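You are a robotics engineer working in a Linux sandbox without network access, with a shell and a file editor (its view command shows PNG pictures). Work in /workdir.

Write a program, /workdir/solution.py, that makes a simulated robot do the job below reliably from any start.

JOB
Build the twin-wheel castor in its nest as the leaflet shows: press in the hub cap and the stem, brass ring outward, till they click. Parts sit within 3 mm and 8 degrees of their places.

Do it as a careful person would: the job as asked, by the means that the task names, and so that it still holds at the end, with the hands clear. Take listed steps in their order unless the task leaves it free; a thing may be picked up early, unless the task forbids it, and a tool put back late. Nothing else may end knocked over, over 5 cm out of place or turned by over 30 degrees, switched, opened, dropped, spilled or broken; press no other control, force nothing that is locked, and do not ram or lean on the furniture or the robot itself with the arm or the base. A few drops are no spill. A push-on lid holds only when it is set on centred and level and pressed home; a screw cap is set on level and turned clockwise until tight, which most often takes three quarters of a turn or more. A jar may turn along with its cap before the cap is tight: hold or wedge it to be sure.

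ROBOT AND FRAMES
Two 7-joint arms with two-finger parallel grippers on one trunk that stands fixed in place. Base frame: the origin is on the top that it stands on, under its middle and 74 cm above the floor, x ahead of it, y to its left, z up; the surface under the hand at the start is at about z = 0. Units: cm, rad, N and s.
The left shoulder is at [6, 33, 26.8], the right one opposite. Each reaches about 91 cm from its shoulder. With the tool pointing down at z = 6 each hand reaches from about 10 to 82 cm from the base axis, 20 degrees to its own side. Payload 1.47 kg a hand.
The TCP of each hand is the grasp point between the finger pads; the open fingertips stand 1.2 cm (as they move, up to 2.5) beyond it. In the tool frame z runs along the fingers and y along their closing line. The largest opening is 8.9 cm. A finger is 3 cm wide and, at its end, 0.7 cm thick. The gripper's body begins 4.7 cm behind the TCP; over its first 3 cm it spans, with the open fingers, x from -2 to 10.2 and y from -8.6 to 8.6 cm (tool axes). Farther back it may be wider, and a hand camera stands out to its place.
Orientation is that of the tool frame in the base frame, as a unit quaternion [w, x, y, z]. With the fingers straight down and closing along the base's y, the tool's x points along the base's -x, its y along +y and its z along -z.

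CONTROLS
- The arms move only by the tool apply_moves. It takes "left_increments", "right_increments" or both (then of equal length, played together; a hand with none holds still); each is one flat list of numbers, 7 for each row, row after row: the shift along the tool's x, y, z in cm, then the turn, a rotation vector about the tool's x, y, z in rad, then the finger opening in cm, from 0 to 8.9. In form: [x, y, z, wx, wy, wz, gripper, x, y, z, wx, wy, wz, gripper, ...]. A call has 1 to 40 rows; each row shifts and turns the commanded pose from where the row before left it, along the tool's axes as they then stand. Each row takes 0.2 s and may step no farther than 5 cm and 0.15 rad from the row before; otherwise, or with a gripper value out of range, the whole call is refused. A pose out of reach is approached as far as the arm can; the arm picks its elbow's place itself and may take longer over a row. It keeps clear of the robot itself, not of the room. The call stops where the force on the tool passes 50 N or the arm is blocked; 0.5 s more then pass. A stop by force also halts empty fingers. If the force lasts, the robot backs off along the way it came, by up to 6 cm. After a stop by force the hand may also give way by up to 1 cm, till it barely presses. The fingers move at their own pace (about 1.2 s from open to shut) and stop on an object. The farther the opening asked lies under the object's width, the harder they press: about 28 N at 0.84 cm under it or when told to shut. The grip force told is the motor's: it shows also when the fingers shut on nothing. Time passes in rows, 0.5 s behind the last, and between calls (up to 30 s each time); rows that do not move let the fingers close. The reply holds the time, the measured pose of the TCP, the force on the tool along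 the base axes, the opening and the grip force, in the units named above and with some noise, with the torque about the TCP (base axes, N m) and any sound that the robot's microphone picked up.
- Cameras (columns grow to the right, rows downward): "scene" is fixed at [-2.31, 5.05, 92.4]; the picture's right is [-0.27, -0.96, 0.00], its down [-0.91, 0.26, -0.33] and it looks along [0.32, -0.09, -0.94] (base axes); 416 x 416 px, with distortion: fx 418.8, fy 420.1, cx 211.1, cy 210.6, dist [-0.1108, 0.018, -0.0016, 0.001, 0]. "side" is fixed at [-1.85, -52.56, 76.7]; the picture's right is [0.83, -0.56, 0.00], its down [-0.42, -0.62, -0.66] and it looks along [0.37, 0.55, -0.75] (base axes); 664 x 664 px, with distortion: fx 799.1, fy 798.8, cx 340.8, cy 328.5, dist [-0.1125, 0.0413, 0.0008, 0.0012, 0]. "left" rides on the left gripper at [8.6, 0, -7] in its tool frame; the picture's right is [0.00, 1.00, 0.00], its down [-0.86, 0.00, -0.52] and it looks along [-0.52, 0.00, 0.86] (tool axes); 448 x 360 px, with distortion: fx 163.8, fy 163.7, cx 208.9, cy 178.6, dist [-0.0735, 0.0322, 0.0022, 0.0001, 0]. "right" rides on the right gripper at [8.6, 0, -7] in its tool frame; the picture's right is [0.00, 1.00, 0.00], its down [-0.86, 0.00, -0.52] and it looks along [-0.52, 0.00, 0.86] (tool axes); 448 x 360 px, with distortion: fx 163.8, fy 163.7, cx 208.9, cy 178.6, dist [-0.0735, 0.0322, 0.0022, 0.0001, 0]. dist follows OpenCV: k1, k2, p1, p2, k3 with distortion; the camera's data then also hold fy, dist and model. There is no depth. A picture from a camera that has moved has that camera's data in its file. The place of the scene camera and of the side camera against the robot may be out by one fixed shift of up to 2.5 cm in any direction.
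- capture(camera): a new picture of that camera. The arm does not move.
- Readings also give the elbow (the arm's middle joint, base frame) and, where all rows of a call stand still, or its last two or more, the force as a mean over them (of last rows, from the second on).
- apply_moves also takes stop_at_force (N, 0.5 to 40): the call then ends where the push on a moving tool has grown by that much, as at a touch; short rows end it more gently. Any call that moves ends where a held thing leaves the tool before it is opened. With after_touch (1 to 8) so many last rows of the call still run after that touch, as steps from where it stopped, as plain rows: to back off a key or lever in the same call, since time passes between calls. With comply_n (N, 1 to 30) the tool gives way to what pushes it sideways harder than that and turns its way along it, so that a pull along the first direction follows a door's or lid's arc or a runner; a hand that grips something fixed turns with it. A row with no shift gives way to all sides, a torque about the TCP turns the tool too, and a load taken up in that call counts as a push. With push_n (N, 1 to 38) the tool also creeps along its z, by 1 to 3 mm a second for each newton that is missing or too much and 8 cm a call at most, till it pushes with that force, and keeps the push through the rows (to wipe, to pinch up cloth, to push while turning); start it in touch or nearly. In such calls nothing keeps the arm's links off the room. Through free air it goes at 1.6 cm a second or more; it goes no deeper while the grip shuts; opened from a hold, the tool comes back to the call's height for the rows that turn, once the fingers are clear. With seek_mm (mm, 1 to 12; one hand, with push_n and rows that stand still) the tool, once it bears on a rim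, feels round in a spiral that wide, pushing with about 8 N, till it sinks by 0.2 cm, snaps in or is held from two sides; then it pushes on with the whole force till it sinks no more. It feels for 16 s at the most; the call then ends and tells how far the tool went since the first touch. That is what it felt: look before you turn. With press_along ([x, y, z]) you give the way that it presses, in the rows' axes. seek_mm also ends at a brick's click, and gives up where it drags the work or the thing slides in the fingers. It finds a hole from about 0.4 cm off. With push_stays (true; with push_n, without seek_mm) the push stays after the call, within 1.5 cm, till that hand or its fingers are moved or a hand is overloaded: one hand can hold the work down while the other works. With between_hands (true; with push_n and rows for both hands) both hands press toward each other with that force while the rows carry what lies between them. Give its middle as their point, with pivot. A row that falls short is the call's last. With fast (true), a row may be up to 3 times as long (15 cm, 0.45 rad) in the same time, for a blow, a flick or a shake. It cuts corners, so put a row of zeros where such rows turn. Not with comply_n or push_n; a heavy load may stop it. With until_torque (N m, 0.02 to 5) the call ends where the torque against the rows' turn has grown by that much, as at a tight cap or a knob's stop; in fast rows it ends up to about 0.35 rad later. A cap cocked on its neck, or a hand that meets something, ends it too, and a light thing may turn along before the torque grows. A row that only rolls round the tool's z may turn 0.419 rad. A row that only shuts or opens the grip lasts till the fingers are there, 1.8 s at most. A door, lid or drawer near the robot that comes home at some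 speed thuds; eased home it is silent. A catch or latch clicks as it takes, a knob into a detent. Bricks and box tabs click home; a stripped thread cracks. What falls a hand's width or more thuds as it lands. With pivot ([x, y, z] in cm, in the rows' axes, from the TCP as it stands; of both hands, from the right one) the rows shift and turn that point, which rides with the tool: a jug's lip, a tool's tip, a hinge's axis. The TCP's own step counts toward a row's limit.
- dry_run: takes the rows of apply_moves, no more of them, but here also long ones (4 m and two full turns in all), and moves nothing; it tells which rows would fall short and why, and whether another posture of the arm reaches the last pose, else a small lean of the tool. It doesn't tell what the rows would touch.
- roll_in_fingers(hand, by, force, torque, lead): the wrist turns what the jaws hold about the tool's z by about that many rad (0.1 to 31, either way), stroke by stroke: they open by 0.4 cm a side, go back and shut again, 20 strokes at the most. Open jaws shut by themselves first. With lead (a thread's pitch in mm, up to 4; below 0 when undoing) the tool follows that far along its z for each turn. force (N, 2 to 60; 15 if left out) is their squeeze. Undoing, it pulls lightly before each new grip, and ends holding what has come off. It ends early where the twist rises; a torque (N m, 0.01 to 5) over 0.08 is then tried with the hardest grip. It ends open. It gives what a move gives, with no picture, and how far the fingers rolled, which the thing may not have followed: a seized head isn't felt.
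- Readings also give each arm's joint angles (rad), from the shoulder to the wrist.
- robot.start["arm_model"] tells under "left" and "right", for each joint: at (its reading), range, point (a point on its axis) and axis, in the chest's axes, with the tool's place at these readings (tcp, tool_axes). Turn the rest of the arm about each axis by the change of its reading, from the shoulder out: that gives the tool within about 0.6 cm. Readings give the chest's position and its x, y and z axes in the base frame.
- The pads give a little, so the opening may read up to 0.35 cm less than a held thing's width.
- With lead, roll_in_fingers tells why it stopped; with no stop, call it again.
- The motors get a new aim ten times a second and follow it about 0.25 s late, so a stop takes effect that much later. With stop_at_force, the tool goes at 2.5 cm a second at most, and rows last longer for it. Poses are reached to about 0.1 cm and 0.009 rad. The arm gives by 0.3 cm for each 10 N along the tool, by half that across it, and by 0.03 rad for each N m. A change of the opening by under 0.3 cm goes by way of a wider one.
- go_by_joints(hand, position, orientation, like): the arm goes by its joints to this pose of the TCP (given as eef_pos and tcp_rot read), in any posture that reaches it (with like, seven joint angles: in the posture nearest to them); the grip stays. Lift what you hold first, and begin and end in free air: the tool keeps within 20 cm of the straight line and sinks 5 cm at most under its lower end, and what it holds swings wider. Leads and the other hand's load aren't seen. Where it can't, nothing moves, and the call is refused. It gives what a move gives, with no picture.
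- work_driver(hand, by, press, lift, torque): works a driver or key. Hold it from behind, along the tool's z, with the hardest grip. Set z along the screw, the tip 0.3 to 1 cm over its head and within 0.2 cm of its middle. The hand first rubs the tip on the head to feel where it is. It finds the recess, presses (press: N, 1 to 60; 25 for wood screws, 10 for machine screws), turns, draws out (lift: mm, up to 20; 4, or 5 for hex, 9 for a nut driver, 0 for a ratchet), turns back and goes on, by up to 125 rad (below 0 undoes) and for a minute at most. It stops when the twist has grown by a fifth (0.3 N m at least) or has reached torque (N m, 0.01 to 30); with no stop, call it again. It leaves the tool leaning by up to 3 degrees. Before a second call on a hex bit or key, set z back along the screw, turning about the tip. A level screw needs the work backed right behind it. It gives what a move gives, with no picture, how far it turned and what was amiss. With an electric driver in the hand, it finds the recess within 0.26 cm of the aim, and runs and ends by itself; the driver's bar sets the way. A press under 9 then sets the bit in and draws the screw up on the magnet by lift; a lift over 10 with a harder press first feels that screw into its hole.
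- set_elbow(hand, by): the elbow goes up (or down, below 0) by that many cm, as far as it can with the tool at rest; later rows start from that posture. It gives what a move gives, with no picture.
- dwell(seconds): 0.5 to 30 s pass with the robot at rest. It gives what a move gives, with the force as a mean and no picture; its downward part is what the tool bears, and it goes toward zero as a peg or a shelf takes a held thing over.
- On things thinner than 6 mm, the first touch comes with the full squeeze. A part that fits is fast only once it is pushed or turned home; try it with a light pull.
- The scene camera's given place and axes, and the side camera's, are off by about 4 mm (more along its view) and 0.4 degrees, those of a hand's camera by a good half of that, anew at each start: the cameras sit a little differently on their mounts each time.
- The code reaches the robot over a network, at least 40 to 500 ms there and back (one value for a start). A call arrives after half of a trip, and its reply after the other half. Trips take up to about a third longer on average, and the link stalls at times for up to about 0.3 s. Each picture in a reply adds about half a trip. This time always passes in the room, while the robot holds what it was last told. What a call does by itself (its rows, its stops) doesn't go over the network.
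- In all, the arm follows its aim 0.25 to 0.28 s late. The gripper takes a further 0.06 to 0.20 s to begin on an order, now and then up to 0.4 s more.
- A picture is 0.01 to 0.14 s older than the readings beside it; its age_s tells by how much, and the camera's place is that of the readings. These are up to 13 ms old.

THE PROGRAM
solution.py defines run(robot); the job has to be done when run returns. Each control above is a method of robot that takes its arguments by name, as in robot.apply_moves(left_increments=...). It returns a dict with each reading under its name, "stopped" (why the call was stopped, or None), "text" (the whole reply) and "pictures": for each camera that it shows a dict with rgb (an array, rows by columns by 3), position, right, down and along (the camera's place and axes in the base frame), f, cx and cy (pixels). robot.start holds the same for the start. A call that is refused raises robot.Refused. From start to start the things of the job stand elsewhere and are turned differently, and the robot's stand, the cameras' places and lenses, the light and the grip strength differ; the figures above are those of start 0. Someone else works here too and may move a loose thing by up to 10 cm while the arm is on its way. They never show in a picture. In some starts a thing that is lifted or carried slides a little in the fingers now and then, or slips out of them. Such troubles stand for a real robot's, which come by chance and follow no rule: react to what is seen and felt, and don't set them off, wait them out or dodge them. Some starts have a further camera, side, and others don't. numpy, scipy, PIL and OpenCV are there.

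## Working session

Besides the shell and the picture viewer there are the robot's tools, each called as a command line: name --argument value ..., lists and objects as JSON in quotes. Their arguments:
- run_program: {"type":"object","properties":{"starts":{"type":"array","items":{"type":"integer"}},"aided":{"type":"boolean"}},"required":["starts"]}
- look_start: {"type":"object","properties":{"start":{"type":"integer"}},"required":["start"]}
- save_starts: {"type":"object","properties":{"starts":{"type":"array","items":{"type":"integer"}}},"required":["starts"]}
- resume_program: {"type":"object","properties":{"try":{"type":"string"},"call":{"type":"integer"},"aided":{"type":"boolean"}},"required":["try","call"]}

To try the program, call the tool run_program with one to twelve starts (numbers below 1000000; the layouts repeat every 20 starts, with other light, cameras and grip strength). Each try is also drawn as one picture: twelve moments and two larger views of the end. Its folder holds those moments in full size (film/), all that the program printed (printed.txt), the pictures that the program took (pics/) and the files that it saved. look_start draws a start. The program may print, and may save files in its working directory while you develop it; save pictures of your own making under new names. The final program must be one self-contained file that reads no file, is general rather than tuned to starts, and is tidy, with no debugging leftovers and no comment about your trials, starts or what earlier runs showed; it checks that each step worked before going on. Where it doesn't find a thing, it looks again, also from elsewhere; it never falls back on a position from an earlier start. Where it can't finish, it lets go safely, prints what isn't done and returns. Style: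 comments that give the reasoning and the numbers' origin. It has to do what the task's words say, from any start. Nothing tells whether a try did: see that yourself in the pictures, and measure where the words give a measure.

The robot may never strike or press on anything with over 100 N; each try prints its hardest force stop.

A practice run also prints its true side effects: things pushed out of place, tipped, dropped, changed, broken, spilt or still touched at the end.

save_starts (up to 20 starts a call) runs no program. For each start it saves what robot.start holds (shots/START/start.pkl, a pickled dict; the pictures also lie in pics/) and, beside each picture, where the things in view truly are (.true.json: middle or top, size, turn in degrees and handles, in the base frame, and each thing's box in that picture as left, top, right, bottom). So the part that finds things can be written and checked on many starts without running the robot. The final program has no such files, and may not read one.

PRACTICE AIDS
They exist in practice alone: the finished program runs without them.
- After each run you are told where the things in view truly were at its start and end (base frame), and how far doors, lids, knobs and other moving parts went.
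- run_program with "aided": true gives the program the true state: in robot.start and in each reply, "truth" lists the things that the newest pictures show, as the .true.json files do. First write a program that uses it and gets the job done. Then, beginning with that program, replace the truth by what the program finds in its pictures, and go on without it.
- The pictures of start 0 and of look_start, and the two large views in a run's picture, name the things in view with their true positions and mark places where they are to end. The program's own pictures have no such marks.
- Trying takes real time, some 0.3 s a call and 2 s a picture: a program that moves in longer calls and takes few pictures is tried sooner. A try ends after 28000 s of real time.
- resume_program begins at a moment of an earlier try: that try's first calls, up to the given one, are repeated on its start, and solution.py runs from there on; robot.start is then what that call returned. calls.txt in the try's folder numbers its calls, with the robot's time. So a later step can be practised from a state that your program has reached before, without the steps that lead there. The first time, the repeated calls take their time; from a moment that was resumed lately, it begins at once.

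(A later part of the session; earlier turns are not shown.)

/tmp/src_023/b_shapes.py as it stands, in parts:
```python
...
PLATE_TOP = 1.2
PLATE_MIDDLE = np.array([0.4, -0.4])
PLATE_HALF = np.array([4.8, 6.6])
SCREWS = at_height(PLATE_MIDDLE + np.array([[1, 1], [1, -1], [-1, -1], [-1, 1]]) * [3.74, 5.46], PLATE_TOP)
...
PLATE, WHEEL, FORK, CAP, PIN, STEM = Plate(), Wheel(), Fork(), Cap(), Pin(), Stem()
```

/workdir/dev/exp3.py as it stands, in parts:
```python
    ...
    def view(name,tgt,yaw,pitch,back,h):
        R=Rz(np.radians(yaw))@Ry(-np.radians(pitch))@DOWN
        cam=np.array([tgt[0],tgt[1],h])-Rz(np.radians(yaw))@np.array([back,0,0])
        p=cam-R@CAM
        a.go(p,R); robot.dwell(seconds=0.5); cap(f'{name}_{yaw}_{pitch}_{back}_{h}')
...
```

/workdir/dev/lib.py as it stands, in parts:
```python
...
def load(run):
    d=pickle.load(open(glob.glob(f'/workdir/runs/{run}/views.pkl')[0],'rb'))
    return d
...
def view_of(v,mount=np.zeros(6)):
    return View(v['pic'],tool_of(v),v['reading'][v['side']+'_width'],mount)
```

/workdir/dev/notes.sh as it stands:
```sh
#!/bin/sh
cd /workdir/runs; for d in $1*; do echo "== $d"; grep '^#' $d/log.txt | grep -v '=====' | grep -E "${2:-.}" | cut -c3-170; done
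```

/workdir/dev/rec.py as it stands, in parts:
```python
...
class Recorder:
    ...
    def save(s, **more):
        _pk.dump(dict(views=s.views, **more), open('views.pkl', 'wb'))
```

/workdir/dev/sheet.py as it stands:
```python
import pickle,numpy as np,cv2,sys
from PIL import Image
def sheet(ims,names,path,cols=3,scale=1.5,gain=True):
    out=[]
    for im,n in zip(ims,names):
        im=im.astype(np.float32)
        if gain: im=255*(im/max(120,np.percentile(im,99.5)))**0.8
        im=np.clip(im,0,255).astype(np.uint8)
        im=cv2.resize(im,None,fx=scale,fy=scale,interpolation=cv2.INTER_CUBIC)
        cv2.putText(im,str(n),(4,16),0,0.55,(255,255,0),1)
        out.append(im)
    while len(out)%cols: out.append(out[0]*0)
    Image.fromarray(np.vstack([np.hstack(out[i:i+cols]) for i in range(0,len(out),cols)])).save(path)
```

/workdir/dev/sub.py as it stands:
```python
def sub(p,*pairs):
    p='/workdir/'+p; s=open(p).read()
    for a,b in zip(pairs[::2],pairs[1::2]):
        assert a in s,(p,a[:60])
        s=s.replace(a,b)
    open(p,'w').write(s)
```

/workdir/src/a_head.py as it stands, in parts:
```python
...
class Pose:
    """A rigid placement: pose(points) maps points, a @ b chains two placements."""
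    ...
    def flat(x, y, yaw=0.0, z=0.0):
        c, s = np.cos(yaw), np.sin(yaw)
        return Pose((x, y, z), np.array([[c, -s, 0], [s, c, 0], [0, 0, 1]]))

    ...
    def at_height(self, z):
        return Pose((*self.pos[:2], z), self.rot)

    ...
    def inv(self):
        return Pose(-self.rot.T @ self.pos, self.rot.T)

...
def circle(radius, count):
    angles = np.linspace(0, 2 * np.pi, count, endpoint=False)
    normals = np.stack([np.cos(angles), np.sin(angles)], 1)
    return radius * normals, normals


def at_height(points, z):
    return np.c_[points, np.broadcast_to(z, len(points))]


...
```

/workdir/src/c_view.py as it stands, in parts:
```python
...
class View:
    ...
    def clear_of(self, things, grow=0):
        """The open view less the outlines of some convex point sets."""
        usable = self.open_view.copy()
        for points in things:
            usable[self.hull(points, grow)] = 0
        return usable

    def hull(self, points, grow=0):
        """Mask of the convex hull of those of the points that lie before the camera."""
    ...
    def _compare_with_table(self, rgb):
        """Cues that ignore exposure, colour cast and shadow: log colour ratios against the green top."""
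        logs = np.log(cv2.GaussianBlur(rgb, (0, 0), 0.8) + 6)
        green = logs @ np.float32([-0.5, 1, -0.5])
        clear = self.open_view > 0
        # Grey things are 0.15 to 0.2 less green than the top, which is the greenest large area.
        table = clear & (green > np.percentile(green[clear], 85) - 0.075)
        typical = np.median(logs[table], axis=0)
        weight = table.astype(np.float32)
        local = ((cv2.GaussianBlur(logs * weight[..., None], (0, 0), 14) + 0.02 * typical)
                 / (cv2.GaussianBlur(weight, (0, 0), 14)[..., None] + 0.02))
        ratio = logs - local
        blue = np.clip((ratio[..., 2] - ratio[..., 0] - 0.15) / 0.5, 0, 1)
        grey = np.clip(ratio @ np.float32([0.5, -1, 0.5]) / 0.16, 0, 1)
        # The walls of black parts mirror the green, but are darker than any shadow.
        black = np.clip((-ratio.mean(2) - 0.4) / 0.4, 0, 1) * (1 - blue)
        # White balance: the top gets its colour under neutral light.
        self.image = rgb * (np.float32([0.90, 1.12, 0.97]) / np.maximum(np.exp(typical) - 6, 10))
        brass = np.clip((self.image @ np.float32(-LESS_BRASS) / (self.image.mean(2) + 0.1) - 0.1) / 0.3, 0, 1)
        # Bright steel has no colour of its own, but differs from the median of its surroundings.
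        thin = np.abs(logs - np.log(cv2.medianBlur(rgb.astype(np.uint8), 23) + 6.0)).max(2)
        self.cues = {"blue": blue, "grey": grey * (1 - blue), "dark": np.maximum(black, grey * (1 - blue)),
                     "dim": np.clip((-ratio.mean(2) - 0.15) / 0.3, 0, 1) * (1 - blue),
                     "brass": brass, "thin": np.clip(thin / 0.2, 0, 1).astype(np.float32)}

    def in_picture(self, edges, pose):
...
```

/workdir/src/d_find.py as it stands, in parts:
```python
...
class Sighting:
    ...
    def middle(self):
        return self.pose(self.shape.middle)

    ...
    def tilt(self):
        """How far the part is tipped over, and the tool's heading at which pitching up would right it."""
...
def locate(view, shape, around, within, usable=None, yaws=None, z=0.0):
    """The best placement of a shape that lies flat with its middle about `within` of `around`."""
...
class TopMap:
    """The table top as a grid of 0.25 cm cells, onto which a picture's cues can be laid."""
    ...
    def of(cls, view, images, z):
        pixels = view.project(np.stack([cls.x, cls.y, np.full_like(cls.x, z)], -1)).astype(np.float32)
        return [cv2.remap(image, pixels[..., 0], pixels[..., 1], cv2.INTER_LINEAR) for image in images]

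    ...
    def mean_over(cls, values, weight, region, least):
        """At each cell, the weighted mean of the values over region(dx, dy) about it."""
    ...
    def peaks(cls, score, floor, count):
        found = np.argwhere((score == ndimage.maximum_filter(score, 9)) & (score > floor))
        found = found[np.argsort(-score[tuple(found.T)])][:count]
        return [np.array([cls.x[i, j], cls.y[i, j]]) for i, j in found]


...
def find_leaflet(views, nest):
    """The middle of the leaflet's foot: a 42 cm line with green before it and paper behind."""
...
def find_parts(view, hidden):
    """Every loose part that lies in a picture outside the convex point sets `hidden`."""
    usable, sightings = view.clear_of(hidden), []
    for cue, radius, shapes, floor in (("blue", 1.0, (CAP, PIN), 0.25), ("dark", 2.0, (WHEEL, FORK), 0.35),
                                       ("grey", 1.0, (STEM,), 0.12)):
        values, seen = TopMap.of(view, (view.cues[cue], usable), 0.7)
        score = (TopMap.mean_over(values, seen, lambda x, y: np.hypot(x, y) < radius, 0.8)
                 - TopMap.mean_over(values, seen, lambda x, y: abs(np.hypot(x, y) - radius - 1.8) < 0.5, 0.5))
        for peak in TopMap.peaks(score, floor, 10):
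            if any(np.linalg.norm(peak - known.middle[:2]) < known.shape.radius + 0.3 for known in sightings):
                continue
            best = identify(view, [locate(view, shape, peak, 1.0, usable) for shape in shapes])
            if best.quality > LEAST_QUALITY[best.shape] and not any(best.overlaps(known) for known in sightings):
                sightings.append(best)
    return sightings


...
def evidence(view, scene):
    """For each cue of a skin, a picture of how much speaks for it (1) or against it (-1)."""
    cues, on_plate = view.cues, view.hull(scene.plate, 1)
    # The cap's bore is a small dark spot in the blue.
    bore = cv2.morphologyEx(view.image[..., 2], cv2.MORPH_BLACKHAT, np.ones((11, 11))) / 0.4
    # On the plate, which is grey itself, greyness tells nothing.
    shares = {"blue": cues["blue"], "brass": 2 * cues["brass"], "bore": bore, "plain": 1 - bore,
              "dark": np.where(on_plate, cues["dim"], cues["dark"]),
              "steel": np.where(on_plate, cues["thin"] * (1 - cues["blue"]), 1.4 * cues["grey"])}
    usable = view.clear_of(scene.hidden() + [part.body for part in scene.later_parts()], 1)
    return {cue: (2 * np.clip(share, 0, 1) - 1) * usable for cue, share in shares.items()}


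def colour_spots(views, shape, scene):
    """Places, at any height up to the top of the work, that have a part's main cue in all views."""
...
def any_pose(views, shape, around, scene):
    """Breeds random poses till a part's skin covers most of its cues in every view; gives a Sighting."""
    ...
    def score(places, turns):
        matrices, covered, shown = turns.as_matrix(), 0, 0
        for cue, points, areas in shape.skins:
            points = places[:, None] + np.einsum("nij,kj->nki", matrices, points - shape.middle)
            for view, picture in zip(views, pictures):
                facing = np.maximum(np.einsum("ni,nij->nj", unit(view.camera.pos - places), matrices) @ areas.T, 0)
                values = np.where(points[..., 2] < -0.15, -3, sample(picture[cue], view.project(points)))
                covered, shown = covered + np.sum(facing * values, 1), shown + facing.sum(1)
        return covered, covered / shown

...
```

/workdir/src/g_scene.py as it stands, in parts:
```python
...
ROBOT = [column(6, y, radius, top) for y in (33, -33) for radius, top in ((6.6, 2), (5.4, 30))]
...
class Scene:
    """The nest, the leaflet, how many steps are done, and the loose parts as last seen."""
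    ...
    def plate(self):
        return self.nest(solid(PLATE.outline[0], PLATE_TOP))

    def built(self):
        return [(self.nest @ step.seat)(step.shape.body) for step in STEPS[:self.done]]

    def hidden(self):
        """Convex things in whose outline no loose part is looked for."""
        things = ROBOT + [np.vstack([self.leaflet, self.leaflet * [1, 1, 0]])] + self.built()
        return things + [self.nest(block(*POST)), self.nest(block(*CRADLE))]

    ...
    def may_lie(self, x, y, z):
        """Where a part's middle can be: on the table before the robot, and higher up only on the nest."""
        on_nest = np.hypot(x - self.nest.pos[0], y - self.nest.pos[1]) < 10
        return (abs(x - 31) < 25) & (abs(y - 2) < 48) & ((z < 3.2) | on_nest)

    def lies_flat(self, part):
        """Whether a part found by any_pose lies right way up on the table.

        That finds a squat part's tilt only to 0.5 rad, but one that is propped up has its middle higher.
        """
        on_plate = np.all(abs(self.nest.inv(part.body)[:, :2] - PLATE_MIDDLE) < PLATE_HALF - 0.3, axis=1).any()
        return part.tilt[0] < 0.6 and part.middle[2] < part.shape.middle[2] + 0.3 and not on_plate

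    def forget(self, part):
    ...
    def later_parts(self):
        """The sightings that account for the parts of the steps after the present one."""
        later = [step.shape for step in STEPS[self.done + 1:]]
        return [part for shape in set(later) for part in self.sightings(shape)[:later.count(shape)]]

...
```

```bash
cd /workdir; python3 - <<'E'
import pickle, numpy as np
for run in ('027_start11','027_start13'):
    d=pickle.load(open(f'runs/{run}/views.pkl','rb'))
    print(run)
    for i,v in enumerate(d['views'][:42]):
        if v['side']!='right': continue
        r=v['reading']; s=v['side']
        print(i,v['tag'][:5],s[0],np.round(r[s+'_eef_pos']),np.round(r[s+'_joint angles'],1),np.round(r[s+'_elbow']))
E
```

```text
027_start11
1 surve r [ 27. -17.  29.] [ 1.3 -0.9 -0.4  2.5 -0.3  1.5 -2.1] [  3. -52.  49.]
2 surve r [29.  1. 17.] [ 1.5 -0.1 -0.5  2.3 -0.1  0.9 -1.7] [  9. -32.  57.]
3 surve r [28.  2. 10.] [ 1.4  0.  -0.5  2.4  0.   0.7 -1.8] [  9. -28.  56.]
4 surve r [29.  1. 10.] [ 1.4  0.  -0.4  2.4  0.   0.7 -0.2] [  9. -28.  56.]
5 surve r [29.  2. 17.] [ 1.3 -0.1 -0.3  2.3 -0.   0.9  1.4] [  8. -32.  56.]
6 surve r [29.  1. 10.] [ 1.3  0.  -0.3  2.4  0.   0.7  1.3] [  9. -28.  56.]
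7 surve r [28.  2. 10.] [ 1.2  0.  -0.2  2.4 -0.   0.7  2.9] [  9. -28.  56.]
25 wheel r [ 23. -26.  12.] [ 1.1 -1.4 -0.8  3.1 -0.8  1.5 -0.8] [ -3. -60.  35.]
26 wheel r [ 23. -26.  12.] [ 1.1 -1.4 -0.8  3.1 -0.8  1.5 -0.8] [ -3. -60.  35.]
27 wheel r [ 23. -26.  12.] [ 1.1 -1.4 -0.8  3.1 -0.8  1.4 -0.8] [ -3. -60.  36.]
28 wheel r [ 23. -26.  12.] [ 1.1 -1.4 -0.8  3.1 -0.8  1.4 -0.8] [ -3. -60.  36.]
29 wheel r [ 23. -26.  12.] [ 1.1 -1.4 -0.8  3.1 -0.8  1.4 -0.8] [ -3. -60.  36.]
30 wheel r [ 23. -26.  12.] [ 1.1 -1.4 -0.8  3.1 -0.8  1.4 -0.8] [ -3. -60.  36.]
31 wheel r [ 23. -26.  12.] [ 1.1 -1.4 -0.8  3.1 -0.8  1.4 -0.8] [ -3. -60.  36.]
32 wheel r [ 23. -26.  12.] [ 1.1 -1.4 -0.8  3.1 -0.8  1.4 -0.8] [ -3. -60.  36.]
33 wheel r [28.  2. 12.] [ 2.4 -0.1 -1.4  2.4 -0.2  0.8 -0.4] [ 11. -31.  56.]
34 wheel r [28.  2. 12.] [ 2.2 -0.  -1.2  2.4 -0.1  0.8  0.7] [ 10. -29.  56.]
35 wheel r [28.  2. 12.] [ 2.5 -0.3 -1.5  2.4 -0.4  0.8 -1.4] [ 16. -34.  55.]
36 wheel r [ 28. -14.  30.] [ 1.4 -0.8 -0.5  2.4 -0.3  1.5  0.4] [  6. -50.  51.]
40 wheel r [ 21. -29.  12.] [ 1.3 -2.  -1.   3.1 -1.   2.1 -3.1] [  3. -61.  17.]
41 wheel r [ 21. -30.  12.] [ 0.7 -1.5 -0.6  3.1 -0.6  1.5  1.2] [-14. -54.  33.]
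027_start13
1 surve r [ 27. -17.  29.] [ 1.3 -0.9 -0.4  2.5 -0.3  1.5 -2.1] [  3. -52.  49.]
2 surve r [28. 17. 17.] [ 1.5  0.3 -0.4  1.8  0.2  1.  -1.8] [  9. -19.  53.]
3 surve r [29. 17. 10.] [ 1.5  0.4 -0.4  1.9  0.2  0.9 -1.8] [  9. -17.  51.]
4 surve r [29. 17. 10.] [ 1.8  0.5 -0.7  1.9  0.4  0.9 -0.3] [  6. -15.  51.]
5 surve r [29. 17. 17.] [ 2.   0.5 -1.1  1.8  0.5  1.1  1.1] [  2. -16.  51.]
6 surve r [29. 17. 10.] [ 2.   0.6 -0.9  1.9  0.6  1.   1.1] [  2. -13.  49.]
7 surve r [29. 17. 10.] [ 2.1  0.8 -1.2  1.8  0.9  1.1  2.5] [ -2. -11.  45.]
17 wheel r [13.  4. 11.] [ 3.   1.2 -1.8  2.4  1.2  1.4 -0.3] [-19. -23.  38.]
18 wheel r [14.  3.  2.] [ 2.9  1.2 -1.5  2.5  1.4  1.3 -0.3] [-20. -21.  36.]
19 wheel r [20. 10. 11.] [ 2.1  0.2 -0.9  2.3  0.2  0.8 -0. ] [  5. -24.  55.]
20 wheel r [28. 17. 12.] [ 1.8  0.5 -0.7  1.9  0.4  0.9 -0.7] [  6. -16.  51.]
34 hub c r [ 37. -14.  11.] [ 1.9 -0.7 -1.4  2.5 -0.9  1.  -0.4] [ 17. -48.  50.]
35 hub c r [ 37. -14.   3.] [ 2.2 -0.6 -1.8  2.6 -1.   0.7 -0.1] [ 20. -44.  51.]
36 hub c r [29.  7. 11.] [ 2.9 -0.6 -1.8  2.2 -0.7  1.   0.1] [ 24. -32.  50.]
37 hub c r [24. -0. 14.] [ 2.3 -0.5 -1.2  2.5 -0.6  1.   0.5] [ 18. -39.  53.]
38 hub c r [24. -0. 11.] [ 2.4 -0.6 -1.4  2.5 -0.7  0.9  0. ] [ 21. -39.  52.]
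39 hub c r [24. -1.  3.] [ 2.8 -0.5 -1.8  2.5 -0.9  0.7  0.1] [ 23. -34.  52.]
40 hub c r [24. -1. 14.] [ 2.3 -0.5 -1.2  2.5 -0.6  1.   0.5] [ 19. -40.  53.]
41 hub c r [24. -0. 11.] [ 2.4 -0.6 -1.4  2.5 -0.7  0.9  0. ] [ 20. -39.  52.]
```

```bash
cd /workdir; cat dev/show.py | head -40; dev/notes.sh 027_start7 | tail -32; python3 - <<'E'
import pickle, numpy as np
d=pickle.load(open('runs/027_start7/views.pkl','rb'))
print(d['nests'])
last=None
for i,v in enumerate(d['views']):
    for t in v['truth'] or []:
        if 'stem' in t['name']:
            s=(tuple(t['centre']),t.get('tilt'),t.get('turn'))
            if s!=last: print(i,{k:t[k] for k in t if k not in('box',)}); last=s
E
```

```text
from lib import *
# usage: show.py run idx idx ... ; crops round the fingers
def crop(run,i,half=60,scale=3,at=None):
    d=load(run); r=d['views'][i]; v=view_of(r,d.get('mounts',{}).get(r['side'],np.zeros(6)))
    im=draw(v,[],scale,v.tool([0,0,3.5]) if at is None else at,half) if half else draw(v,[],scale)
    cv2.putText(im,f"{run} v{i} {r['tag']}",(4,14),0,0.5,(255,255,0),1); return im
if __name__=='__main__':
    ims=[]; half=60; scale=3; cols=4
    for a in sys.argv[1:]:
        if a.startswith('h'): half=int(a[1:]); scale=max(1,round(180/half)) if half else 1
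        elif a.startswith('c'): cols=int(a[1:])
        elif '_' in a: run=a
        else: ims.append(crop(run,int(a),half,scale))
    while len(ims)%cols: ims.append(ims[0]*0)
    Image.fromarray(np.vstack([np.hstack(ims[i:i+cols]) for i in range(0,len(ims),cols)])).save('/workdir/v/a.png')
seated fork [-0.09 -0.03] 0.55
took wheel right yaw -120 lean 0.0 open 0.0 x -0.09 near-far [-0.09  0.01] q 0.75 w 4.99
inhand wheel [ 0.06  0.03 -0.01] tilt 0 sag 0.01 0.88 w 4.96
hop 0 [-0.04 -0.    0.  ] [-0.3 -0.5  0.9] True
seated wheel [-0.03 -0.03] 0.62
took hub cap left yaw 90 lean 0.0 open 0.0 x -0.07 near-far [-0.14  0.08] q 0.41 w 2.38
inhand hub cap [0.05 0.04 0.01] tilt 0 sag -0.03 0.83 w 2.38
hop 0 [ 0.   -0.04  0.13] [ 0.3 -0.1  1.1] True
snap at 8.3 [ 0.   -0.07  6.12]
took stem right yaw -89 lean -0.01 open 0.0 x 1.91 near-far [-0.02  0.03] q 0.73 w 1.08
TROUBLE the stem slipped out of the fingers
spots [[32.8, 1.0, 1.5], [32.5, 12.8, 1.5], [24.2, 12.5, 0.8], [25.8, 9.5, 5.7]]
stray stem v 54 4 q 0.44 [31.2  0.3  0.1] tilt 2 true ([28.8, -1.4, 2.1], 0)
TROUBLE there is no room to take the fallen stem
spots [[32.8, 1.0, 1.5], [24.2, 12.5, 0.8], [32.5, 12.5, 1.5], [25.8, 9.5, 5.7]]
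stray stem v 63 4 q 0.44 [31.2  0.4  0.2] tilt 3 true ([28.8, -1.4, 2.1], 0)
TROUBLE there is no room to take the fallen stem
spots [[24.2, 12.5, 0.8], [32.8, 1.0, 1.5], [32.5, 12.5, 1.5], [33.0, 4.0, 7.8]]
stray stem v 72 4 q 0.27 [28.6 12.9  0.3] tilt 0 true ([28.8, -1.4, 2.1], 0)
TROUBLE there is no room to take the fallen stem
spots [[32.5, 1.0, 2.2], [32.5, 12.8, 1.5], [24.0, 7.8, 0.8], [26.2, 9.8, 6.4]]
stray stem v 81 4 q 0.48 [31.2  0.3  0.2] tilt 5 true ([28.8, -1.4, 2.1], 0)
TROUBLE there is no room to take the fallen stem
spots [[24.2, 12.5, 0.8], [32.8, 0.8, 1.5], [32.8, 12.5, 1.5], [26.0, 9.8, 5.7]]
stray stem v 90 4 q 0.28 [28.5 12.9  0.3] tilt 5 true ([28.8, -1.4, 2.1], 0)
TROUBLE there is no room to take the fallen stem
spots [[32.8, 1.0, 1.5], [32.5, 12.8, 1.5], [24.2, 11.5, 0.8], [24.0, 7.8, 0.8]]
stray stem v 99 4 q 0.45 [31.2  0.4  0.2] tilt 4 true ([28.8, -1.4, 2.1], 0)
TROUBLE there is no room to take the fallen stem
spots [[24.2, 12.5, 0.8], [32.8, 1.0, 1.5], [32.8, 12.5, 2.2], [33.0, 4.0, 7.8]]
stray stem v 108 4 q 0.33 [28.5 12.9  0.3] tilt 3 true ([28.8, -1.4, 2.1], 0)
TROUBLE there is no room to take the fallen stem
{'left': (array([27.99511804,  6.98151751,  0.        ]), np.float64(-0.0011335197574272565)), 'right': (array([28.00774499,  6.98184303,  0.        ]), np.float64(0.0017053219032213452))}
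0 {'name': 'castor stem', 'centre': [27.6, -2.2, 0.7], 'size': [1.6, 1.4, 4.2], 'yaw': 1.0, 'tilt': 90, 'foot_top_z': [0.0, 1.4]}
49 {'name': 'castor stem', 'centre': [28.8, -1.4, 2.1], 'size': [1.6, 1.4, 4.2], 'yaw': 37.0, 'tilt': 0, 'foot_top_z': [0.0, 4.2]}
```

```bash
cd /workdir/dev; python3 show.py h0 c3 027_start7 48 49 50 54 55 56; grep -n -A14 "took stem" ../runs/027_start7/log.txt | cut -c1-220 | head -24
```

```text
435:# took stem right yaw -89 lean -0.01 open 0.0 x 1.91 near-far [-0.02  0.03] q 0.73 w 1.08
436-400 dry_r r  4r d[1.12, 2.2, -4.42] g0.0 | every row is in reach
437-401 apply r  4r d[1.12, 2.2, -4.42] g0.0 t514.5 p[29.81, -2.82, 7.18] yaw-89.7 z[0.001, -0.01] F[0.4, -0.5, 0.6] T[0.02, 0.01, 0.0] w0.0 f18.2 j7 -0.68
438-402 apply r  3r d[0.0, 0.0, 0.0] g0.0 t515.4 p[29.78, -2.82, 7.17] yaw-89.7 z[0.003, -0.008] F[-0.13, -0.24, -0.06] T[0.02, -0.01, -0.01] w0.0 f18.3 j7 -0.68 STOP  the held thing left the tool; the commanded pose is 
439-# TROUBLE the stem slipped out of the fingers
440-403 apply r  3r d[0.0, 0.0, 0.0] g2.0 t517.1 p[29.78, -2.82, 7.17] yaw-89.7 z[0.003, -0.008] F[-0.13, 0.05, 0.09] T[-0.01, 0.01, 0.02] w2.01 f0.1 j7 -0.68
441-404 apply r  2r d[-0.04, 0.01, -4.83] g2.0 t518.2 p[29.76, -2.91, 11.95] yaw-89.7 z[0.003, -0.008] F[0.1, -0.6, 0.3] T[0.03, 0.02, 0.0] w2.01 f0.1 j7 -0.52
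442-405 dwell r  t519.4 p[29.79, -2.89, 11.94] yaw-89.7 z[0.003, -0.008] F[-0.01, 0.02, -0.09] T[-0.02, -0.01, 0.06] w2.01 f0.1 j7 -0.52
443-406 captu r  | view 49
444-407 dry_r r  8r d[-6.33, 0.15, -17.99] g8.9 | every row is in reach
445-408 apply r  13r d[-6.3, 0.21, -17.99] g8.9 t524.0 p[27.99, -9.03, 30.19] yaw-132.6 z[-0.005, -0.002] F[-0.3, -0.2, -0.1] T[-0.03, 0.0, -0.01] w8.88 f0.1 j7 0.29
446-409 dwell r  t525.1 p[27.99, -9.01, 30.18] yaw-132.6 z[-0.005, -0.002] F[0.35, 0.19, 0.1] T[0.0, 0.02, 0.02] w8.88 f0.1 j7 0.29
447-410 captu r  | view 50
448-411 dry_r r  16r d[-40.96, 10.89, 5.18] g8.9 | every row is in reach
449-412 apply r  17r d[-40.98, 10.85, 5.18] g8.9 t529.9 p[22.19, -51.84, 24.91] yaw-90.0 z[0.0, 0.0] F[0.6, -0.4, 0.3] T[-0.01, 0.01, 0.06] w8.88 f0.0 j7 -1.19
```

View /workdir/v/a.png

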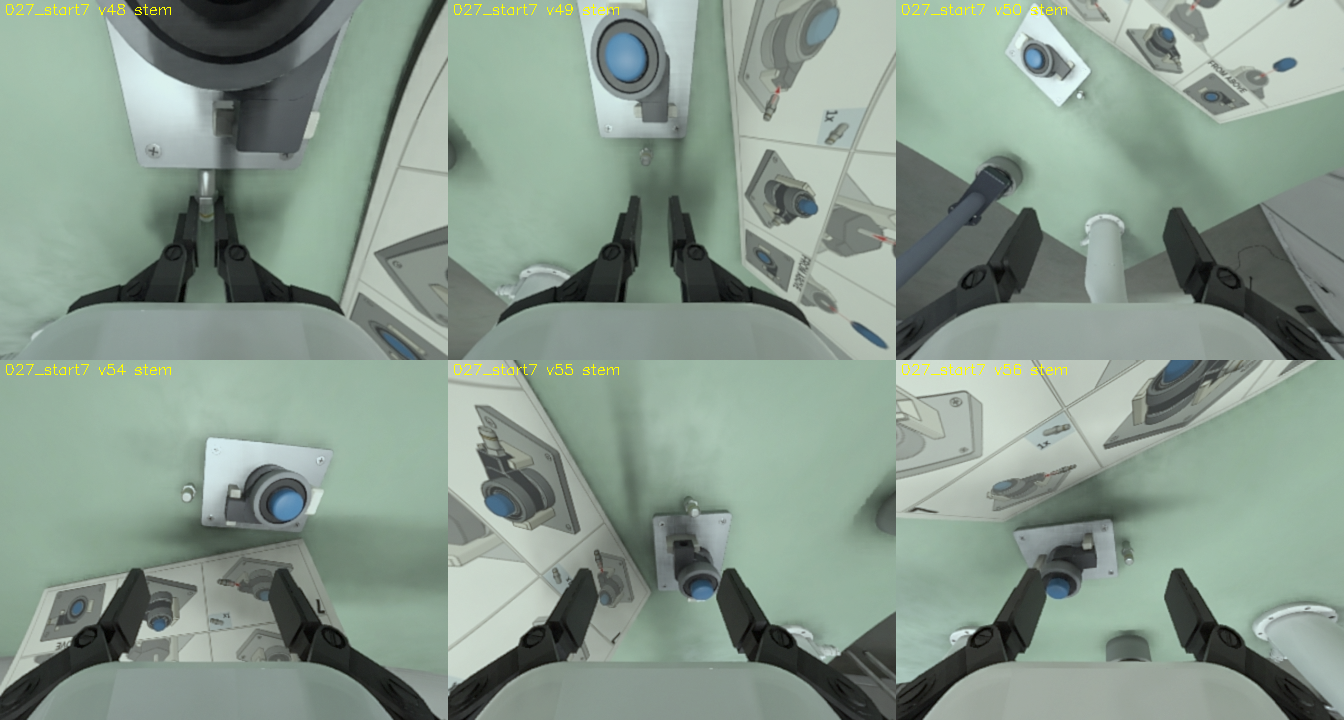

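```bash
cd /workdir/dev; ../dev/notes.sh 027_start19 | head -24; cat lib.py | head -50; python3 show.py h0 c3 027_start19 20 21 22
```

```text
== 027_start19
calibrated right [28.    6.99] -0.0016 21
calibrated left [27.99  6.99] 0.0015 20
took axle pin left yaw 135 lean -0.35 open 0.0 x 1.25 near-far [-0.05 -0.04] q 0.7 w 0.8
hop 0 [ 0.03  0.01 -0.01] [0.4 0.2 0.2] True
seated axle pin [0.04 0.01] 1.0
took wheel left yaw -180 lean 0.0 open 0.0 x -0.03 near-far [-0.01 -0.03] q 0.45 w 4.92
inhand wheel [0.05 0.01 0.  ] tilt 0 sag -0.0 0.87 w 4.92
hop 0 [-0.03 -0.01  0.04] [-0.2  0.8  1.1] True
seated wheel [-0.08 -0.01] 0.78
TROUBLE the fork isn't where it was seen
TROUBLE the fork isn't where it was seen
spots [[28.4, 22.4, 0.9], [28.2, 22.2, 0.8]]
stray fork v 29 4 q 0.57 [28.6 21.9  0.8] tilt 4 true ([28.6, 21.9, 0.9], 90)
took fork left yaw 145 lean -0.0 open 0.0 x -0.35 near-far [-0.02  0.01] q 0.81 w 4.83
inhand fork [-0.04 -0.01 -0.02] tilt 90 sag 0.01 0.8 w 4.83
hop 0 [0.04 0.   0.  ] [ 0.1  0.2 -0.1] True
seated fork [ 0.05 -0.01] 0.6
TROUBLE the fingers shut at 0.0 cm, not on the wheel
spots [[6.2, -6.8, 1.5]]
stray wheel v 43 4 q 0.45 [ 5.4 -6.8  0.5] tilt 7 true ([5.6, -6.8, 0.8], 0)
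spots [[6.2, -7.0, 1.5]]
stray wheel v 51 4 q 0.49 [ 5.4 -6.7  0.5] tilt 9 true ([5.6, -6.8, 0.8], 0)
spots [[6.2, -6.8, 1.5]]
import glob,pickle,json,sys,time
import numpy as np
from PIL import Image
sys.path.insert(0,'/workdir/dev')
from sheet import sheet
src=''.join(open(f).read() for f in sorted(glob.glob('/workdir/src/[a-y]_*.py')))
exec(compile(src,'src','exec'),globals())
def given_tool(p):
    M=np.array([p['right'],p['down'],p['along']],float).T
    u,_,vt=np.linalg.svd(M)
    return Pose(p['position'],u@vt)@CAMERA_ON_TOOL.inv
def truth(s):
    th={}
    for f in glob.glob(f'/workdir/shots/{s%20}/pics/*.true.json'):
        for t in json.load(open(f))['things']: th[(t['name'],tuple(t['centre']))]=t
    return list(th.values())
NAMES={'axle pin':PIN,'tyred wheel':WHEEL,'castor fork':FORK,'hub cap':CAP,'castor stem':STEM}
def draw(view,items,scale=3,crop=None,half=45):
    im=np.clip(255*(np.maximum(view.image,0)*0.55)**0.75,0,255).astype(np.uint8)
    im=cv2.resize(im,None,fx=scale,fy=scale,interpolation=cv2.INTER_CUBIC)
    for shape,pose in items:
        e=shape.edges(pose.inv(view.camera.pos))
        for uv in view.project(pose(e.points)):
            c=np.round((uv+0.5)*scale-0.5).astype(int)
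            if abs(c).max()<1e4: cv2.circle(im,(int(c[0]),int(c[1])),1,(255,0,0),-1)
    if crop is not None:
        c=((view.project(crop)+0.5)*scale).astype(np.float32)
        im=cv2.getRectSubPix(im,(2*half*scale,2*half*scale),(float(np.clip(c[0],0,im.shape[1]-1)),float(np.clip(c[1],0,im.shape[0]-1))))
    return im
def load(run):
    d=pickle.load(open(glob.glob(f'/workdir/runs/{run}/views.pkl')[0],'rb'))
    return d
def tool_of(v):
    r=v['reading']; s=v['side']; w,x,y,z=r[s+'_tcp_rot']
    return Pose(r[s+'_eef_pos'],Rotation.from_quat([x,y,z,w]).as_matrix())
def view_of(v,mount=np.zeros(6)):
    return View(v['pic'],tool_of(v),v['reading'][v['side']+'_width'],mount)
```

View /workdir/v/a.png

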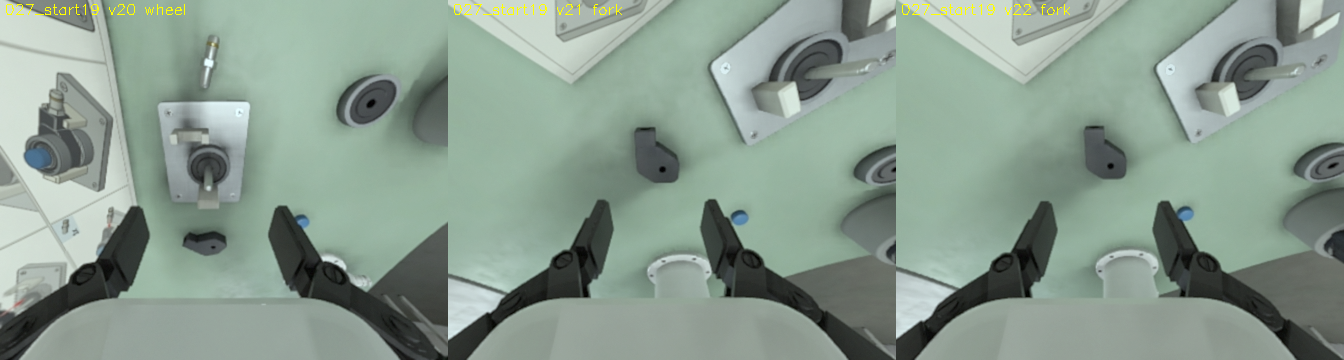

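```bash
cd /workdir/dev; cat > t_q.py <<'E'
from lib import *
d=load('027_start19')
for i in (21,22):
    r=d['views'][i]; v=view_of(r,d['mounts'][r['side']])
    print([ (t['centre'],t['yaw']) for t in r['truth'] if 'fork' in t['name']])
    for p in find_parts(v,[]): print('  ',p.shape.name,p.middle.round(1),round(p.quality,2),round(np.degrees(p.pose.yaw)))
    for sh in (WHEEL,FORK):
        p=locate(v,sh,np.array([28.5,22.2]),1.0); print(sh.name,p.middle.round(2),round(p.quality,2),round(np.degrees(p.pose.yaw)))
E
python3 t_q.py; grep -n -B6 "fork isn't" ../runs/027_start19/log.txt | cut -c1-200
```

```text
[([28.6, 21.9, 0.9], 158.0)]
   hub cap [12.7 18.   0.6] 0.52 0
   wheel [11.3  0.   0.8] 0.8 0
wheel [27.64 22.6   0.75] 0.33 0
fork [28.47 22.28  0.9 ] 0.75 55
[([28.6, 21.9, 0.9], 158.0)]
   fork [28.4 22.3  0.9] 0.74 55
   wheel [11.3 -0.   0.8] 0.79 0
wheel [27.63 22.64  0.75] 0.31 0
fork [28.45 22.28  0.9 ] 0.75 55
134-# ===== fork
135-123 dry_r l  12r d[-13.82, -5.92, 0.44] g6.8 | every row is in reach
136-124 dry_r l  10r d[-13.82, -5.92, 0.98] g6.8 | every row is in reach
137-125 apply l  10r d[-13.82, -5.92, 0.98] g6.8 t184.7 p[27.81, 22.66, 11.09] yaw144.3 z[-0.003, 0.003] F[0.1, -0.4, -0.1] T[0.0, -0.01, 0.01] w6.75 f0.1 j7 0.17
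138-126 dwell l  t185.8 p[27.83, 22.64, 11.1] yaw144.1 z[-0.003, 0.003] F[-0.14, -0.29, 0.06] T[-0.05, 0.01, 0.01] w6.75 f0.1 j7 0.17
139-127 captu l  | view 21
140:# TROUBLE the fork isn't where it was seen
--
144-131 captu l  | view 22
145-132 dry_r l  6r d[0.09, 0.16, 0.49] g6.8 | every row is in reach
146-133 dry_r l  3r d[0.09, 0.16, 1.03] g6.8 | every row is in reach
147-134 apply l  3r d[0.09, 0.16, 1.03] g6.8 t194.5 p[27.82, 22.41, 11.05] yaw145.0 z[-0.003, 0.003] F[0.4, 0.8, 0.3] T[0.01, 0.0, 0.02] w6.77 f0.1 j7 0.19
148-135 dwell l  t195.6 p[27.81, 22.42, 11.06] yaw145.0 z[-0.003, 0.003] F[0.15, 0.11, 0.19] T[-0.02, 0.02, -0.02] w6.77 f0.0 j7 0.19
149-136 captu l  | view 23
150:# TROUBLE the fork isn't where it was seen
```

```bash
cd /workdir/dev; cat > t_q.py <<'E'
from lib import *
d=load('027_start19')
for i in (21,22,23):
    r=d['views'][i]; view=view_of(r,d['mounts'][r['side']])
    usable=view.clear_of(ROBOT); radius=2
    values, seen = TopMap.of(view, (view.cues['dark'], usable), 0.7)
    score = (TopMap.mean_over(values, seen, lambda x, y: np.hypot(x, y) < radius, 0.8)
             - TopMap.mean_over(values, seen, lambda x, y: abs(np.hypot(x, y) - radius - 1.8) < 0.5, 0.5))
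    for peak in TopMap.peaks(score,0.35,10):
        print(i,peak,[(p.shape.name,p.middle.round(1).tolist(),round(p.quality,2),round(np.degrees(p.pose.yaw))) for p in [locate(view,s,peak,1.0,usable) for s in (WHEEL,FORK)]])
E
python3 t_q.py
```

```text
21 [27.  22.5] [('wheel', [27.6, 22.6, 0.8], np.float64(0.32), 0), ('fork', [27.3, 22.6, 0.9], np.float64(0.31), -123)]
21 [11.   0.5] [('wheel', [11.3, 0.0, 0.8], np.float64(0.8), 0), ('fork', [11.7, -0.8, 0.9], np.float64(0.34), -34)]
21 [25.25 11.  ] [('wheel', [26.1, 10.8, 0.8], np.float64(0.13), 0), ('fork', [26.5, 10.8, 0.9], np.float64(0.14), 90)]
21 [42.25 23.  ] [('wheel', [41.7, 22.3, 0.8], np.float64(0.12), 0), ('fork', [43.2, 23.8, 0.9], np.float32(0.12), -114)]
21 [31.25 11.  ] [('wheel', [30.9, 10.6, 0.8], np.float64(0.11), 0), ('fork', [31.2, 10.3, 0.9], np.float64(0.16), 0)]
21 [45.  24.5] [('wheel', [45.7, 23.9, 0.8], np.float32(0.08), 0), ('fork', [44.1, 23.8, 0.9], np.float32(0.09), -118)]
22 [27.25 22.5 ] [('wheel', [27.6, 22.6, 0.8], np.float64(0.31), 0), ('fork', [28.4, 22.3, 0.9], np.float64(0.74), 55)]
22 [11.  0.] [('wheel', [11.3, -0.0, 0.8], np.float64(0.79), 0), ('fork', [11.4, -0.6, 0.9], np.float64(0.39), -41)]
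22 [25.25 11.25] [('wheel', [26.2, 10.9, 0.8], np.float64(0.1), 0), ('fork', [26.5, 10.8, 0.9], np.float64(0.14), 90)]
22 [31.25 11.  ] [('wheel', [31.0, 10.5, 0.8], np.float64(0.12), 0), ('fork', [31.2, 10.3, 0.9], np.float64(0.16), 0)]
22 [45.5 24.5] [('wheel', [45.6, 23.8, 0.8], np.float32(0.08), 0), ('fork', [44.7, 23.5, 0.9], np.float32(0.13), 112)]
23 [27.  22.5] [('wheel', [27.6, 22.6, 0.8], np.float64(0.32), 0), ('fork', [27.2, 22.6, 0.9], np.float64(0.31), -123)]
23 [11.    0.25] [('wheel', [11.3, 0.0, 0.8], np.float64(0.85), 0), ('fork', [11.4, -0.5, 0.9], np.float64(0.38), -44)]
23 [25.25 11.25] [('wheel', [26.0, 10.8, 0.8], np.float64(0.12), 0), ('fork', [26.5, 10.8, 0.9], np.float64(0.15), 90)]
23 [42.25 23.25] [('wheel', [41.8, 22.5, 0.8], np.float64(0.12), 0), ('fork', [43.2, 23.8, 0.9], np.float32(0.13), -114)]
23 [45.  24.5] [('wheel', [45.0, 23.7, 0.8], np.float32(0.07), 0), ('fork', [44.1, 24.0, 0.9], np.float32(0.11), -114)]
23 [31.25 11.  ] [('wheel', [30.8, 10.6, 0.8], np.float64(0.11), 0), ('fork', [31.1, 10.3, 0.9], np.float64(0.14), 0)]
```

```bash
cd /workdir/dev; cp -r ../src /tmp/src_027; cat t_any.py; cat cases.py | head -40; cat sub.py
```

```text
from cases import *
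TM={PIN:(0,0,2.95),WHEEL:(0,0,0.75),FORK:(0.5,-1.27,0.9),CAP:(0,0,0.55),STEM:(0,0,0.7)}
def overlay(v,part,at,txt):
    im=draw(v,[],2); 
    for sk in part.shape.skins:
        P=part.pose(sk.points); f=(sk.areas@part.pose.rot.T)@(v.camera.pos-part.middle)>0
        for uv in v.project(P[f]): cv2.circle(im,tuple(int(x) for x in np.round((uv+.5)*2-.5)),1,{'brass':(255,255,0),'bore':(255,255,255)}.get(sk.cue,(255,0,0)),-1)
    c=(v.project(at)+.5)*2; im=cv2.getRectSubPix(im,(180,180),(float(c[0]),float(c[1]))); cv2.putText(im,txt,(4,14),0,0.5,(255,255,0),1); return im
if __name__=='__main__':
  C=cases(sys.argv[1].split(',')); ims=[]; only=[int(a) for a in sys.argv[2:]]
  for k,c in enumerate(C):
    if only and k not in only: continue
    t0=time.time(); n=c['nest']; sh=c['shape']; tc=np.array(c['t']['centre'])
    sc=Scene(n,find_leaflet([view_of(r) for r in c['d']['views'][:2]],n))
    others=[t for t in c['d']['views'][c['idx'][-1]]['truth'] if t['name'] in NAMES and np.linalg.norm(t['centre']-tc)>0.3 and NAMES[t['name']]is not PIN]
    sc.later_parts=lambda: [Sighting(NAMES[t['name']],Pose(np.array(t['centre'])-TM[NAMES[t['name']]]),1,1) for t in others]
    spots=colour_spots(c['views'],sh,sc); spot=min(spots,key=lambda s:np.linalg.norm(s-tc),default=tc+9)
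    part=any_pose(c['views'],sh,spot,sc); print([i for i,s in enumerate(spots) if s is spot],len(spots),end=' ')
    print(k,sh.name,'spot',(spot-tc).round(1),'q',round(part.quality,2),'err',(part.pose(TM[sh])-tc).round(1),'tilt',round(np.degrees(part.tilt[0])),'true',c['t']['tilt'],round(time.time()-t0,1),'s')
    ims.append(overlay(c['views'][0],part,tc,str(k)))
  while len(ims)%7: ims.append(ims[0]*0)
  Image.fromarray(np.vstack([np.hstack(ims[i:i+7]) for i in range(0,len(ims),7)])).save('/workdir/v/a.png')
from lib import *
import re,ast,os
def cases(prefixes):
    out=[]
    for p in prefixes:
      for run in sorted(glob.glob(f'/workdir/runs/{p}*')):
        if not os.path.exists(run+'/views.pkl'): continue
        name=os.path.basename(run); d=load(name); L=open(run+'/log.txt').read().split('\n'); cur=None
        nest=[n for n in d['nests'].values() if n]
        if not nest: continue
        nest=Pose.flat(*nest[0][0][:2],nest[0][1])
        for l in L:
            if l.startswith('# DROP') and '{' in l:
                t=ast.literal_eval(l[l.index('{'):]); cur=dict(run=name,t=t,shape=NAMES[t['name']],idx=[],nest=nest,d=d); out.append(cur)
            elif l.startswith('# calibrated') and cur: cur['idx']=[]
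            elif l.startswith('# took') or l.startswith('# TROUBLE'): cur=None
            elif cur and '| view' in l:
                i=int(l.split('view')[-1]); tool=tool_of(d['views'][i])
                if np.linalg.norm(tool.pos[:2]-cur['t']['centre'][:2])<0.5: cur['idx'].append(i)
    for c in out:
        c['views']=[view_of(c['d']['views'][i],c['d']['mounts'][c['d']['views'][i]['side']]) for i in c['idx']]
    return [c for c in out if len(c['idx'])>=2]
if __name__=='__main__':
    C=cases(['023']); ims=[]
    for k,c in enumerate(C):
        print(k,c['run'],c['shape'].name,c['t']['centre'],c['t']['tilt'],len(c['idx']))
        im=draw(c['views'][0],[],2,np.array(c['t']['centre']),45); cv2.putText(im,f"{k} {c['t']['tilt']}",(4,14),0,0.5,(255,255,0),1); ims.append(im)
    while len(ims)%7: ims.append(ims[0]*0)
    Image.fromarray(np.vstack([np.hstack(ims[i:i+7]) for i in range(0,len(ims),7)])).save('/workdir/v/a.png')
def sub(p,*pairs):
    p='/workdir/'+p; s=open(p).read()
    for a,b in zip(pairs[::2],pairs[1::2]):
        assert a in s,(p,a[:60])
        s=s.replace(a,b)
    open(p,'w').write(s)
```

```bash
cd /workdir/dev; python3 - <<'E'
from sub import sub
sub('src/c_view.py','''        # Bright steel has no colour of its own, but differs from the median of its surroundings.
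        thin = np.abs(logs - np.log(cv2.medianBlur(rgb.astype(np.uint8), 23) + 6.0)).max(2)
''','',
'''                     "dim": np.clip((-ratio.mean(2) - 0.15) / 0.3, 0, 1) * (1 - blue),
                     "brass": brass, "thin": np.clip(thin / 0.2, 0, 1).astype(np.float32)}
''','''                     "dim": np.clip((-ratio.mean(2) - 0.15) / 0.3, 0, 1) * (1 - blue), "brass": brass}

    def odd_within(self, region):
        """How much each pixel of a region differs from the median of the region about it."""
        nearest = ndimage.distance_transform_edt(~region, return_distances=False, return_indices=True)
        levels = np.uint8(np.clip(128 + 60 * np.log(self.image + 0.05), 0, 255))[tuple(nearest)]
        return np.abs(np.float32(levels) - cv2.medianBlur(levels, 23)).max(2) / 60
''')
sub('src/d_find.py','''[locate(view, shape, peak, 1.0, usable) for shape in shapes])''','''[locate(view, shape, peak, max(1.0, 0.6 * shape.radius), usable) for shape in shapes])''',
'''    cues, on_plate = view.cues, view.hull(scene.plate, 1)
''','''    cues, on_plate = view.cues, view.hull(scene.plate, 1)
    usable = view.clear_of(scene.hidden() + [part.body for part in scene.later_parts()], 1)
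    screws = [scene.nest(screw + at_height(circle(0.5, 8)[0], 0.0)) for screw in SCREWS]
    bare_top = ndimage.binary_erosion(view.hull(scene.plate[scene.plate[:, 2] > 0]), iterations=2)
    bare_top &= usable * view.clear_of(screws) > 0
''',
'''    # On the plate, which is grey itself, greyness tells nothing.
''','''    # On the plate, which is grey itself, greyness tells nothing; at its rim and screws, oddness doesn't either.
    odd = np.where(bare_top, view.odd_within(bare_top) / 0.2 * (1 - cues["blue"]), 0.4)
''',
'''np.where(on_plate, cues["thin"] * (1 - cues["blue"]), 1.4 * cues["grey"])}
    usable = view.clear_of(scene.hidden() + [part.body for part in scene.later_parts()], 1)
''','''np.where(on_plate, odd, 1.4 * cues["grey"])}
''',
'''            for view, picture in zip(views, pictures):
                facing''','''            sunk = points[..., 2] < PLATE_TOP * scene.over_plate(points) - 0.15
            for view, picture in zip(views, pictures):
                facing''',
'np.where(points[..., 2] < -0.15, -3,','np.where(sunk, -3,')
sub('src/g_scene.py','''    def built(self):''','''    def over_plate(self, points):
        """Which points are over the plate, but for its rim and its pocket."""
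        local = self.nest.inv(points)[..., :2]
        return np.all(abs(local - PLATE_MIDDLE) < PLATE_HALF - 0.3, axis=-1) & (np.linalg.norm(local, axis=-1) > 1.4)

    def built(self):''',
'''        on_plate = np.all(abs(self.nest.inv(part.body)[:, :2] - PLATE_MIDDLE) < PLATE_HALF - 0.3, axis=1).any()
        return part.tilt[0] < 0.6 and part.middle[2] < part.shape.middle[2] + 0.3 and not on_plate
''','''        low = part.middle[2] < part.shape.middle[2] + 0.3
        return part.tilt[0] < 0.6 and low and not self.over_plate(part.body).any()
''',
'(abs(x - 31) < 25)','(abs(x - 29) < 27)')
E
cat > t_st.py <<'E'
from t_any import *
d=load('027_start7'); n=d['nests']['right']; n=Pose.flat(*n[0][:2],n[1])
sc=Scene(n,find_leaflet([view_of(r) for r in d['views'][:2]],n)); sc.done=5
V=lambda idx:[view_of(d['views'][i],d['mounts'][d['views'][i]['side']]) for i in idx]
ims=[]
for idx in ((50,51,52,53),(59,60,61,62),(54,55,56,57)):
    vs=V(idx); sp=colour_spots(vs,STEM,sc); print(np.round(sp,1).tolist())
    ims+= [np.uint8(127+127*evidence(v,sc)['steel']) for v in vs]
p=any_pose(vs,STEM,sp[0],sc); print(p.middle.round(1),p.quality,p.tilt)
Image.fromarray(np.vstack([np.hstack(ims[i:i+4]) for i in (0,8)])).save('/workdir/v/b.png')
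E
python3 t_st.py; python3 t_any.py 023
```

```text
[[28.8, -1.5, 3.6]]
[[29.0, -1.5, 3.6]]
[[30.5, 5.0, 1.5]]
[30.6  4.6  2. ] 0.05696860934443362 (np.float64(0.3472722496014501), np.float64(-1.5391070648811909))
[0] 1 0 axle pin spot [ 2.6 -0.2  0.7] q 0.38 err [-0.1 -0.  -0.1] tilt 99 true 99 18.1 s
[0] 1 1 wheel spot [-0.1  0.   0.7] q 0.6 err [-0.1 -0.1 -0.7] tilt 21 true 18 18.1 s
[0] 4 2 stem spot [-0.1  0.4  0.1] q 0.45 err [ 0.  -0.1 -0.1] tilt 1 true 90 11.7 s
[0] 1 3 wheel spot [-0.1  0.   0.7] q 0.66 err [-0.1  0.  -0.2] tilt 9 true 0 16.3 s
[0] 1 4 axle pin spot [-2.  -1.7  1.1] q 0.24 err [-0.  -0.  -0.2] tilt 104 true 103 19.1 s
[0] 2 5 hub cap spot [-0.1  0.2 -0.2] q 0.26 err [-0.1 -0.2  0. ] tilt 83 true 82 17.9 s
[0] 1 6 fork spot [-0.3 -0.6  0.8] q 0.37 err [-0.1 -0.1 -0. ] tilt 173 true 90 24.7 s
[0] 3 7 wheel spot [-0.2 -0.   0.7] q 0.64 err [-0.   0.1 -0.2] tilt 7 true 0 20.8 s
[1] 4 8 stem spot [-0.1  0.1  0.1] q 0.4 err [ 0.1 -0.  -0.2] tilt 1 true 90 11.4 s
[] 0 9 hub cap spot [9. 9. 9.] q 0.0 err [ 9.4 10.9 12.2] tilt 86 true 82 16.1 s
[0] 1 10 axle pin spot [-2.8  0.2  0.7] q 0.32 err [-0.   0.  -0.1] tilt 99 true 99 18.5 s
[0] 1 11 fork spot [-0.4 -0.5  0.6] q 0.6 err [ 0.1 -0.  -0.1] tilt 5 true 90 21.6 s
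[0] 1 12 axle pin spot [2.1 1.6 0.8] q 0.3 err [-0.1  0.1 -0.1] tilt 114 true 112 16.6 s
[0] 3 13 wheel spot [0.1 0.2 0.7] q 0.72 err [ 0.   0.  -0.2] tilt 10 true 0 17.1 s
[0] 4 14 stem spot [-0.2  0.2  0.1] q 0.4 err [ 0.1 -0.  -0.1] tilt 1 true 90 11.5 s
[0] 2 15 hub cap spot [-0.2 -0.1  0.2] q 0.76 err [ 0.  -0.1 -0.2] tilt 25 true 0 13.1 s
[0] 4 16 stem spot [-0.3  0.2  0.1] q 0.4 err [ 0.1 -0.  -0.1] tilt 1 true 90 11.9 s
[0] 1 17 axle pin spot [-2.8 -0.3  0.4] q 0.34 err [-0.1 -0.3 -0.2] tilt 97 true 94 15.4 s
[0] 1 18 hub cap spot [-0.1  0.   0.2] q 0.6 err [ 0.  0. -0.] tilt 154 true 180 16.0 s
```

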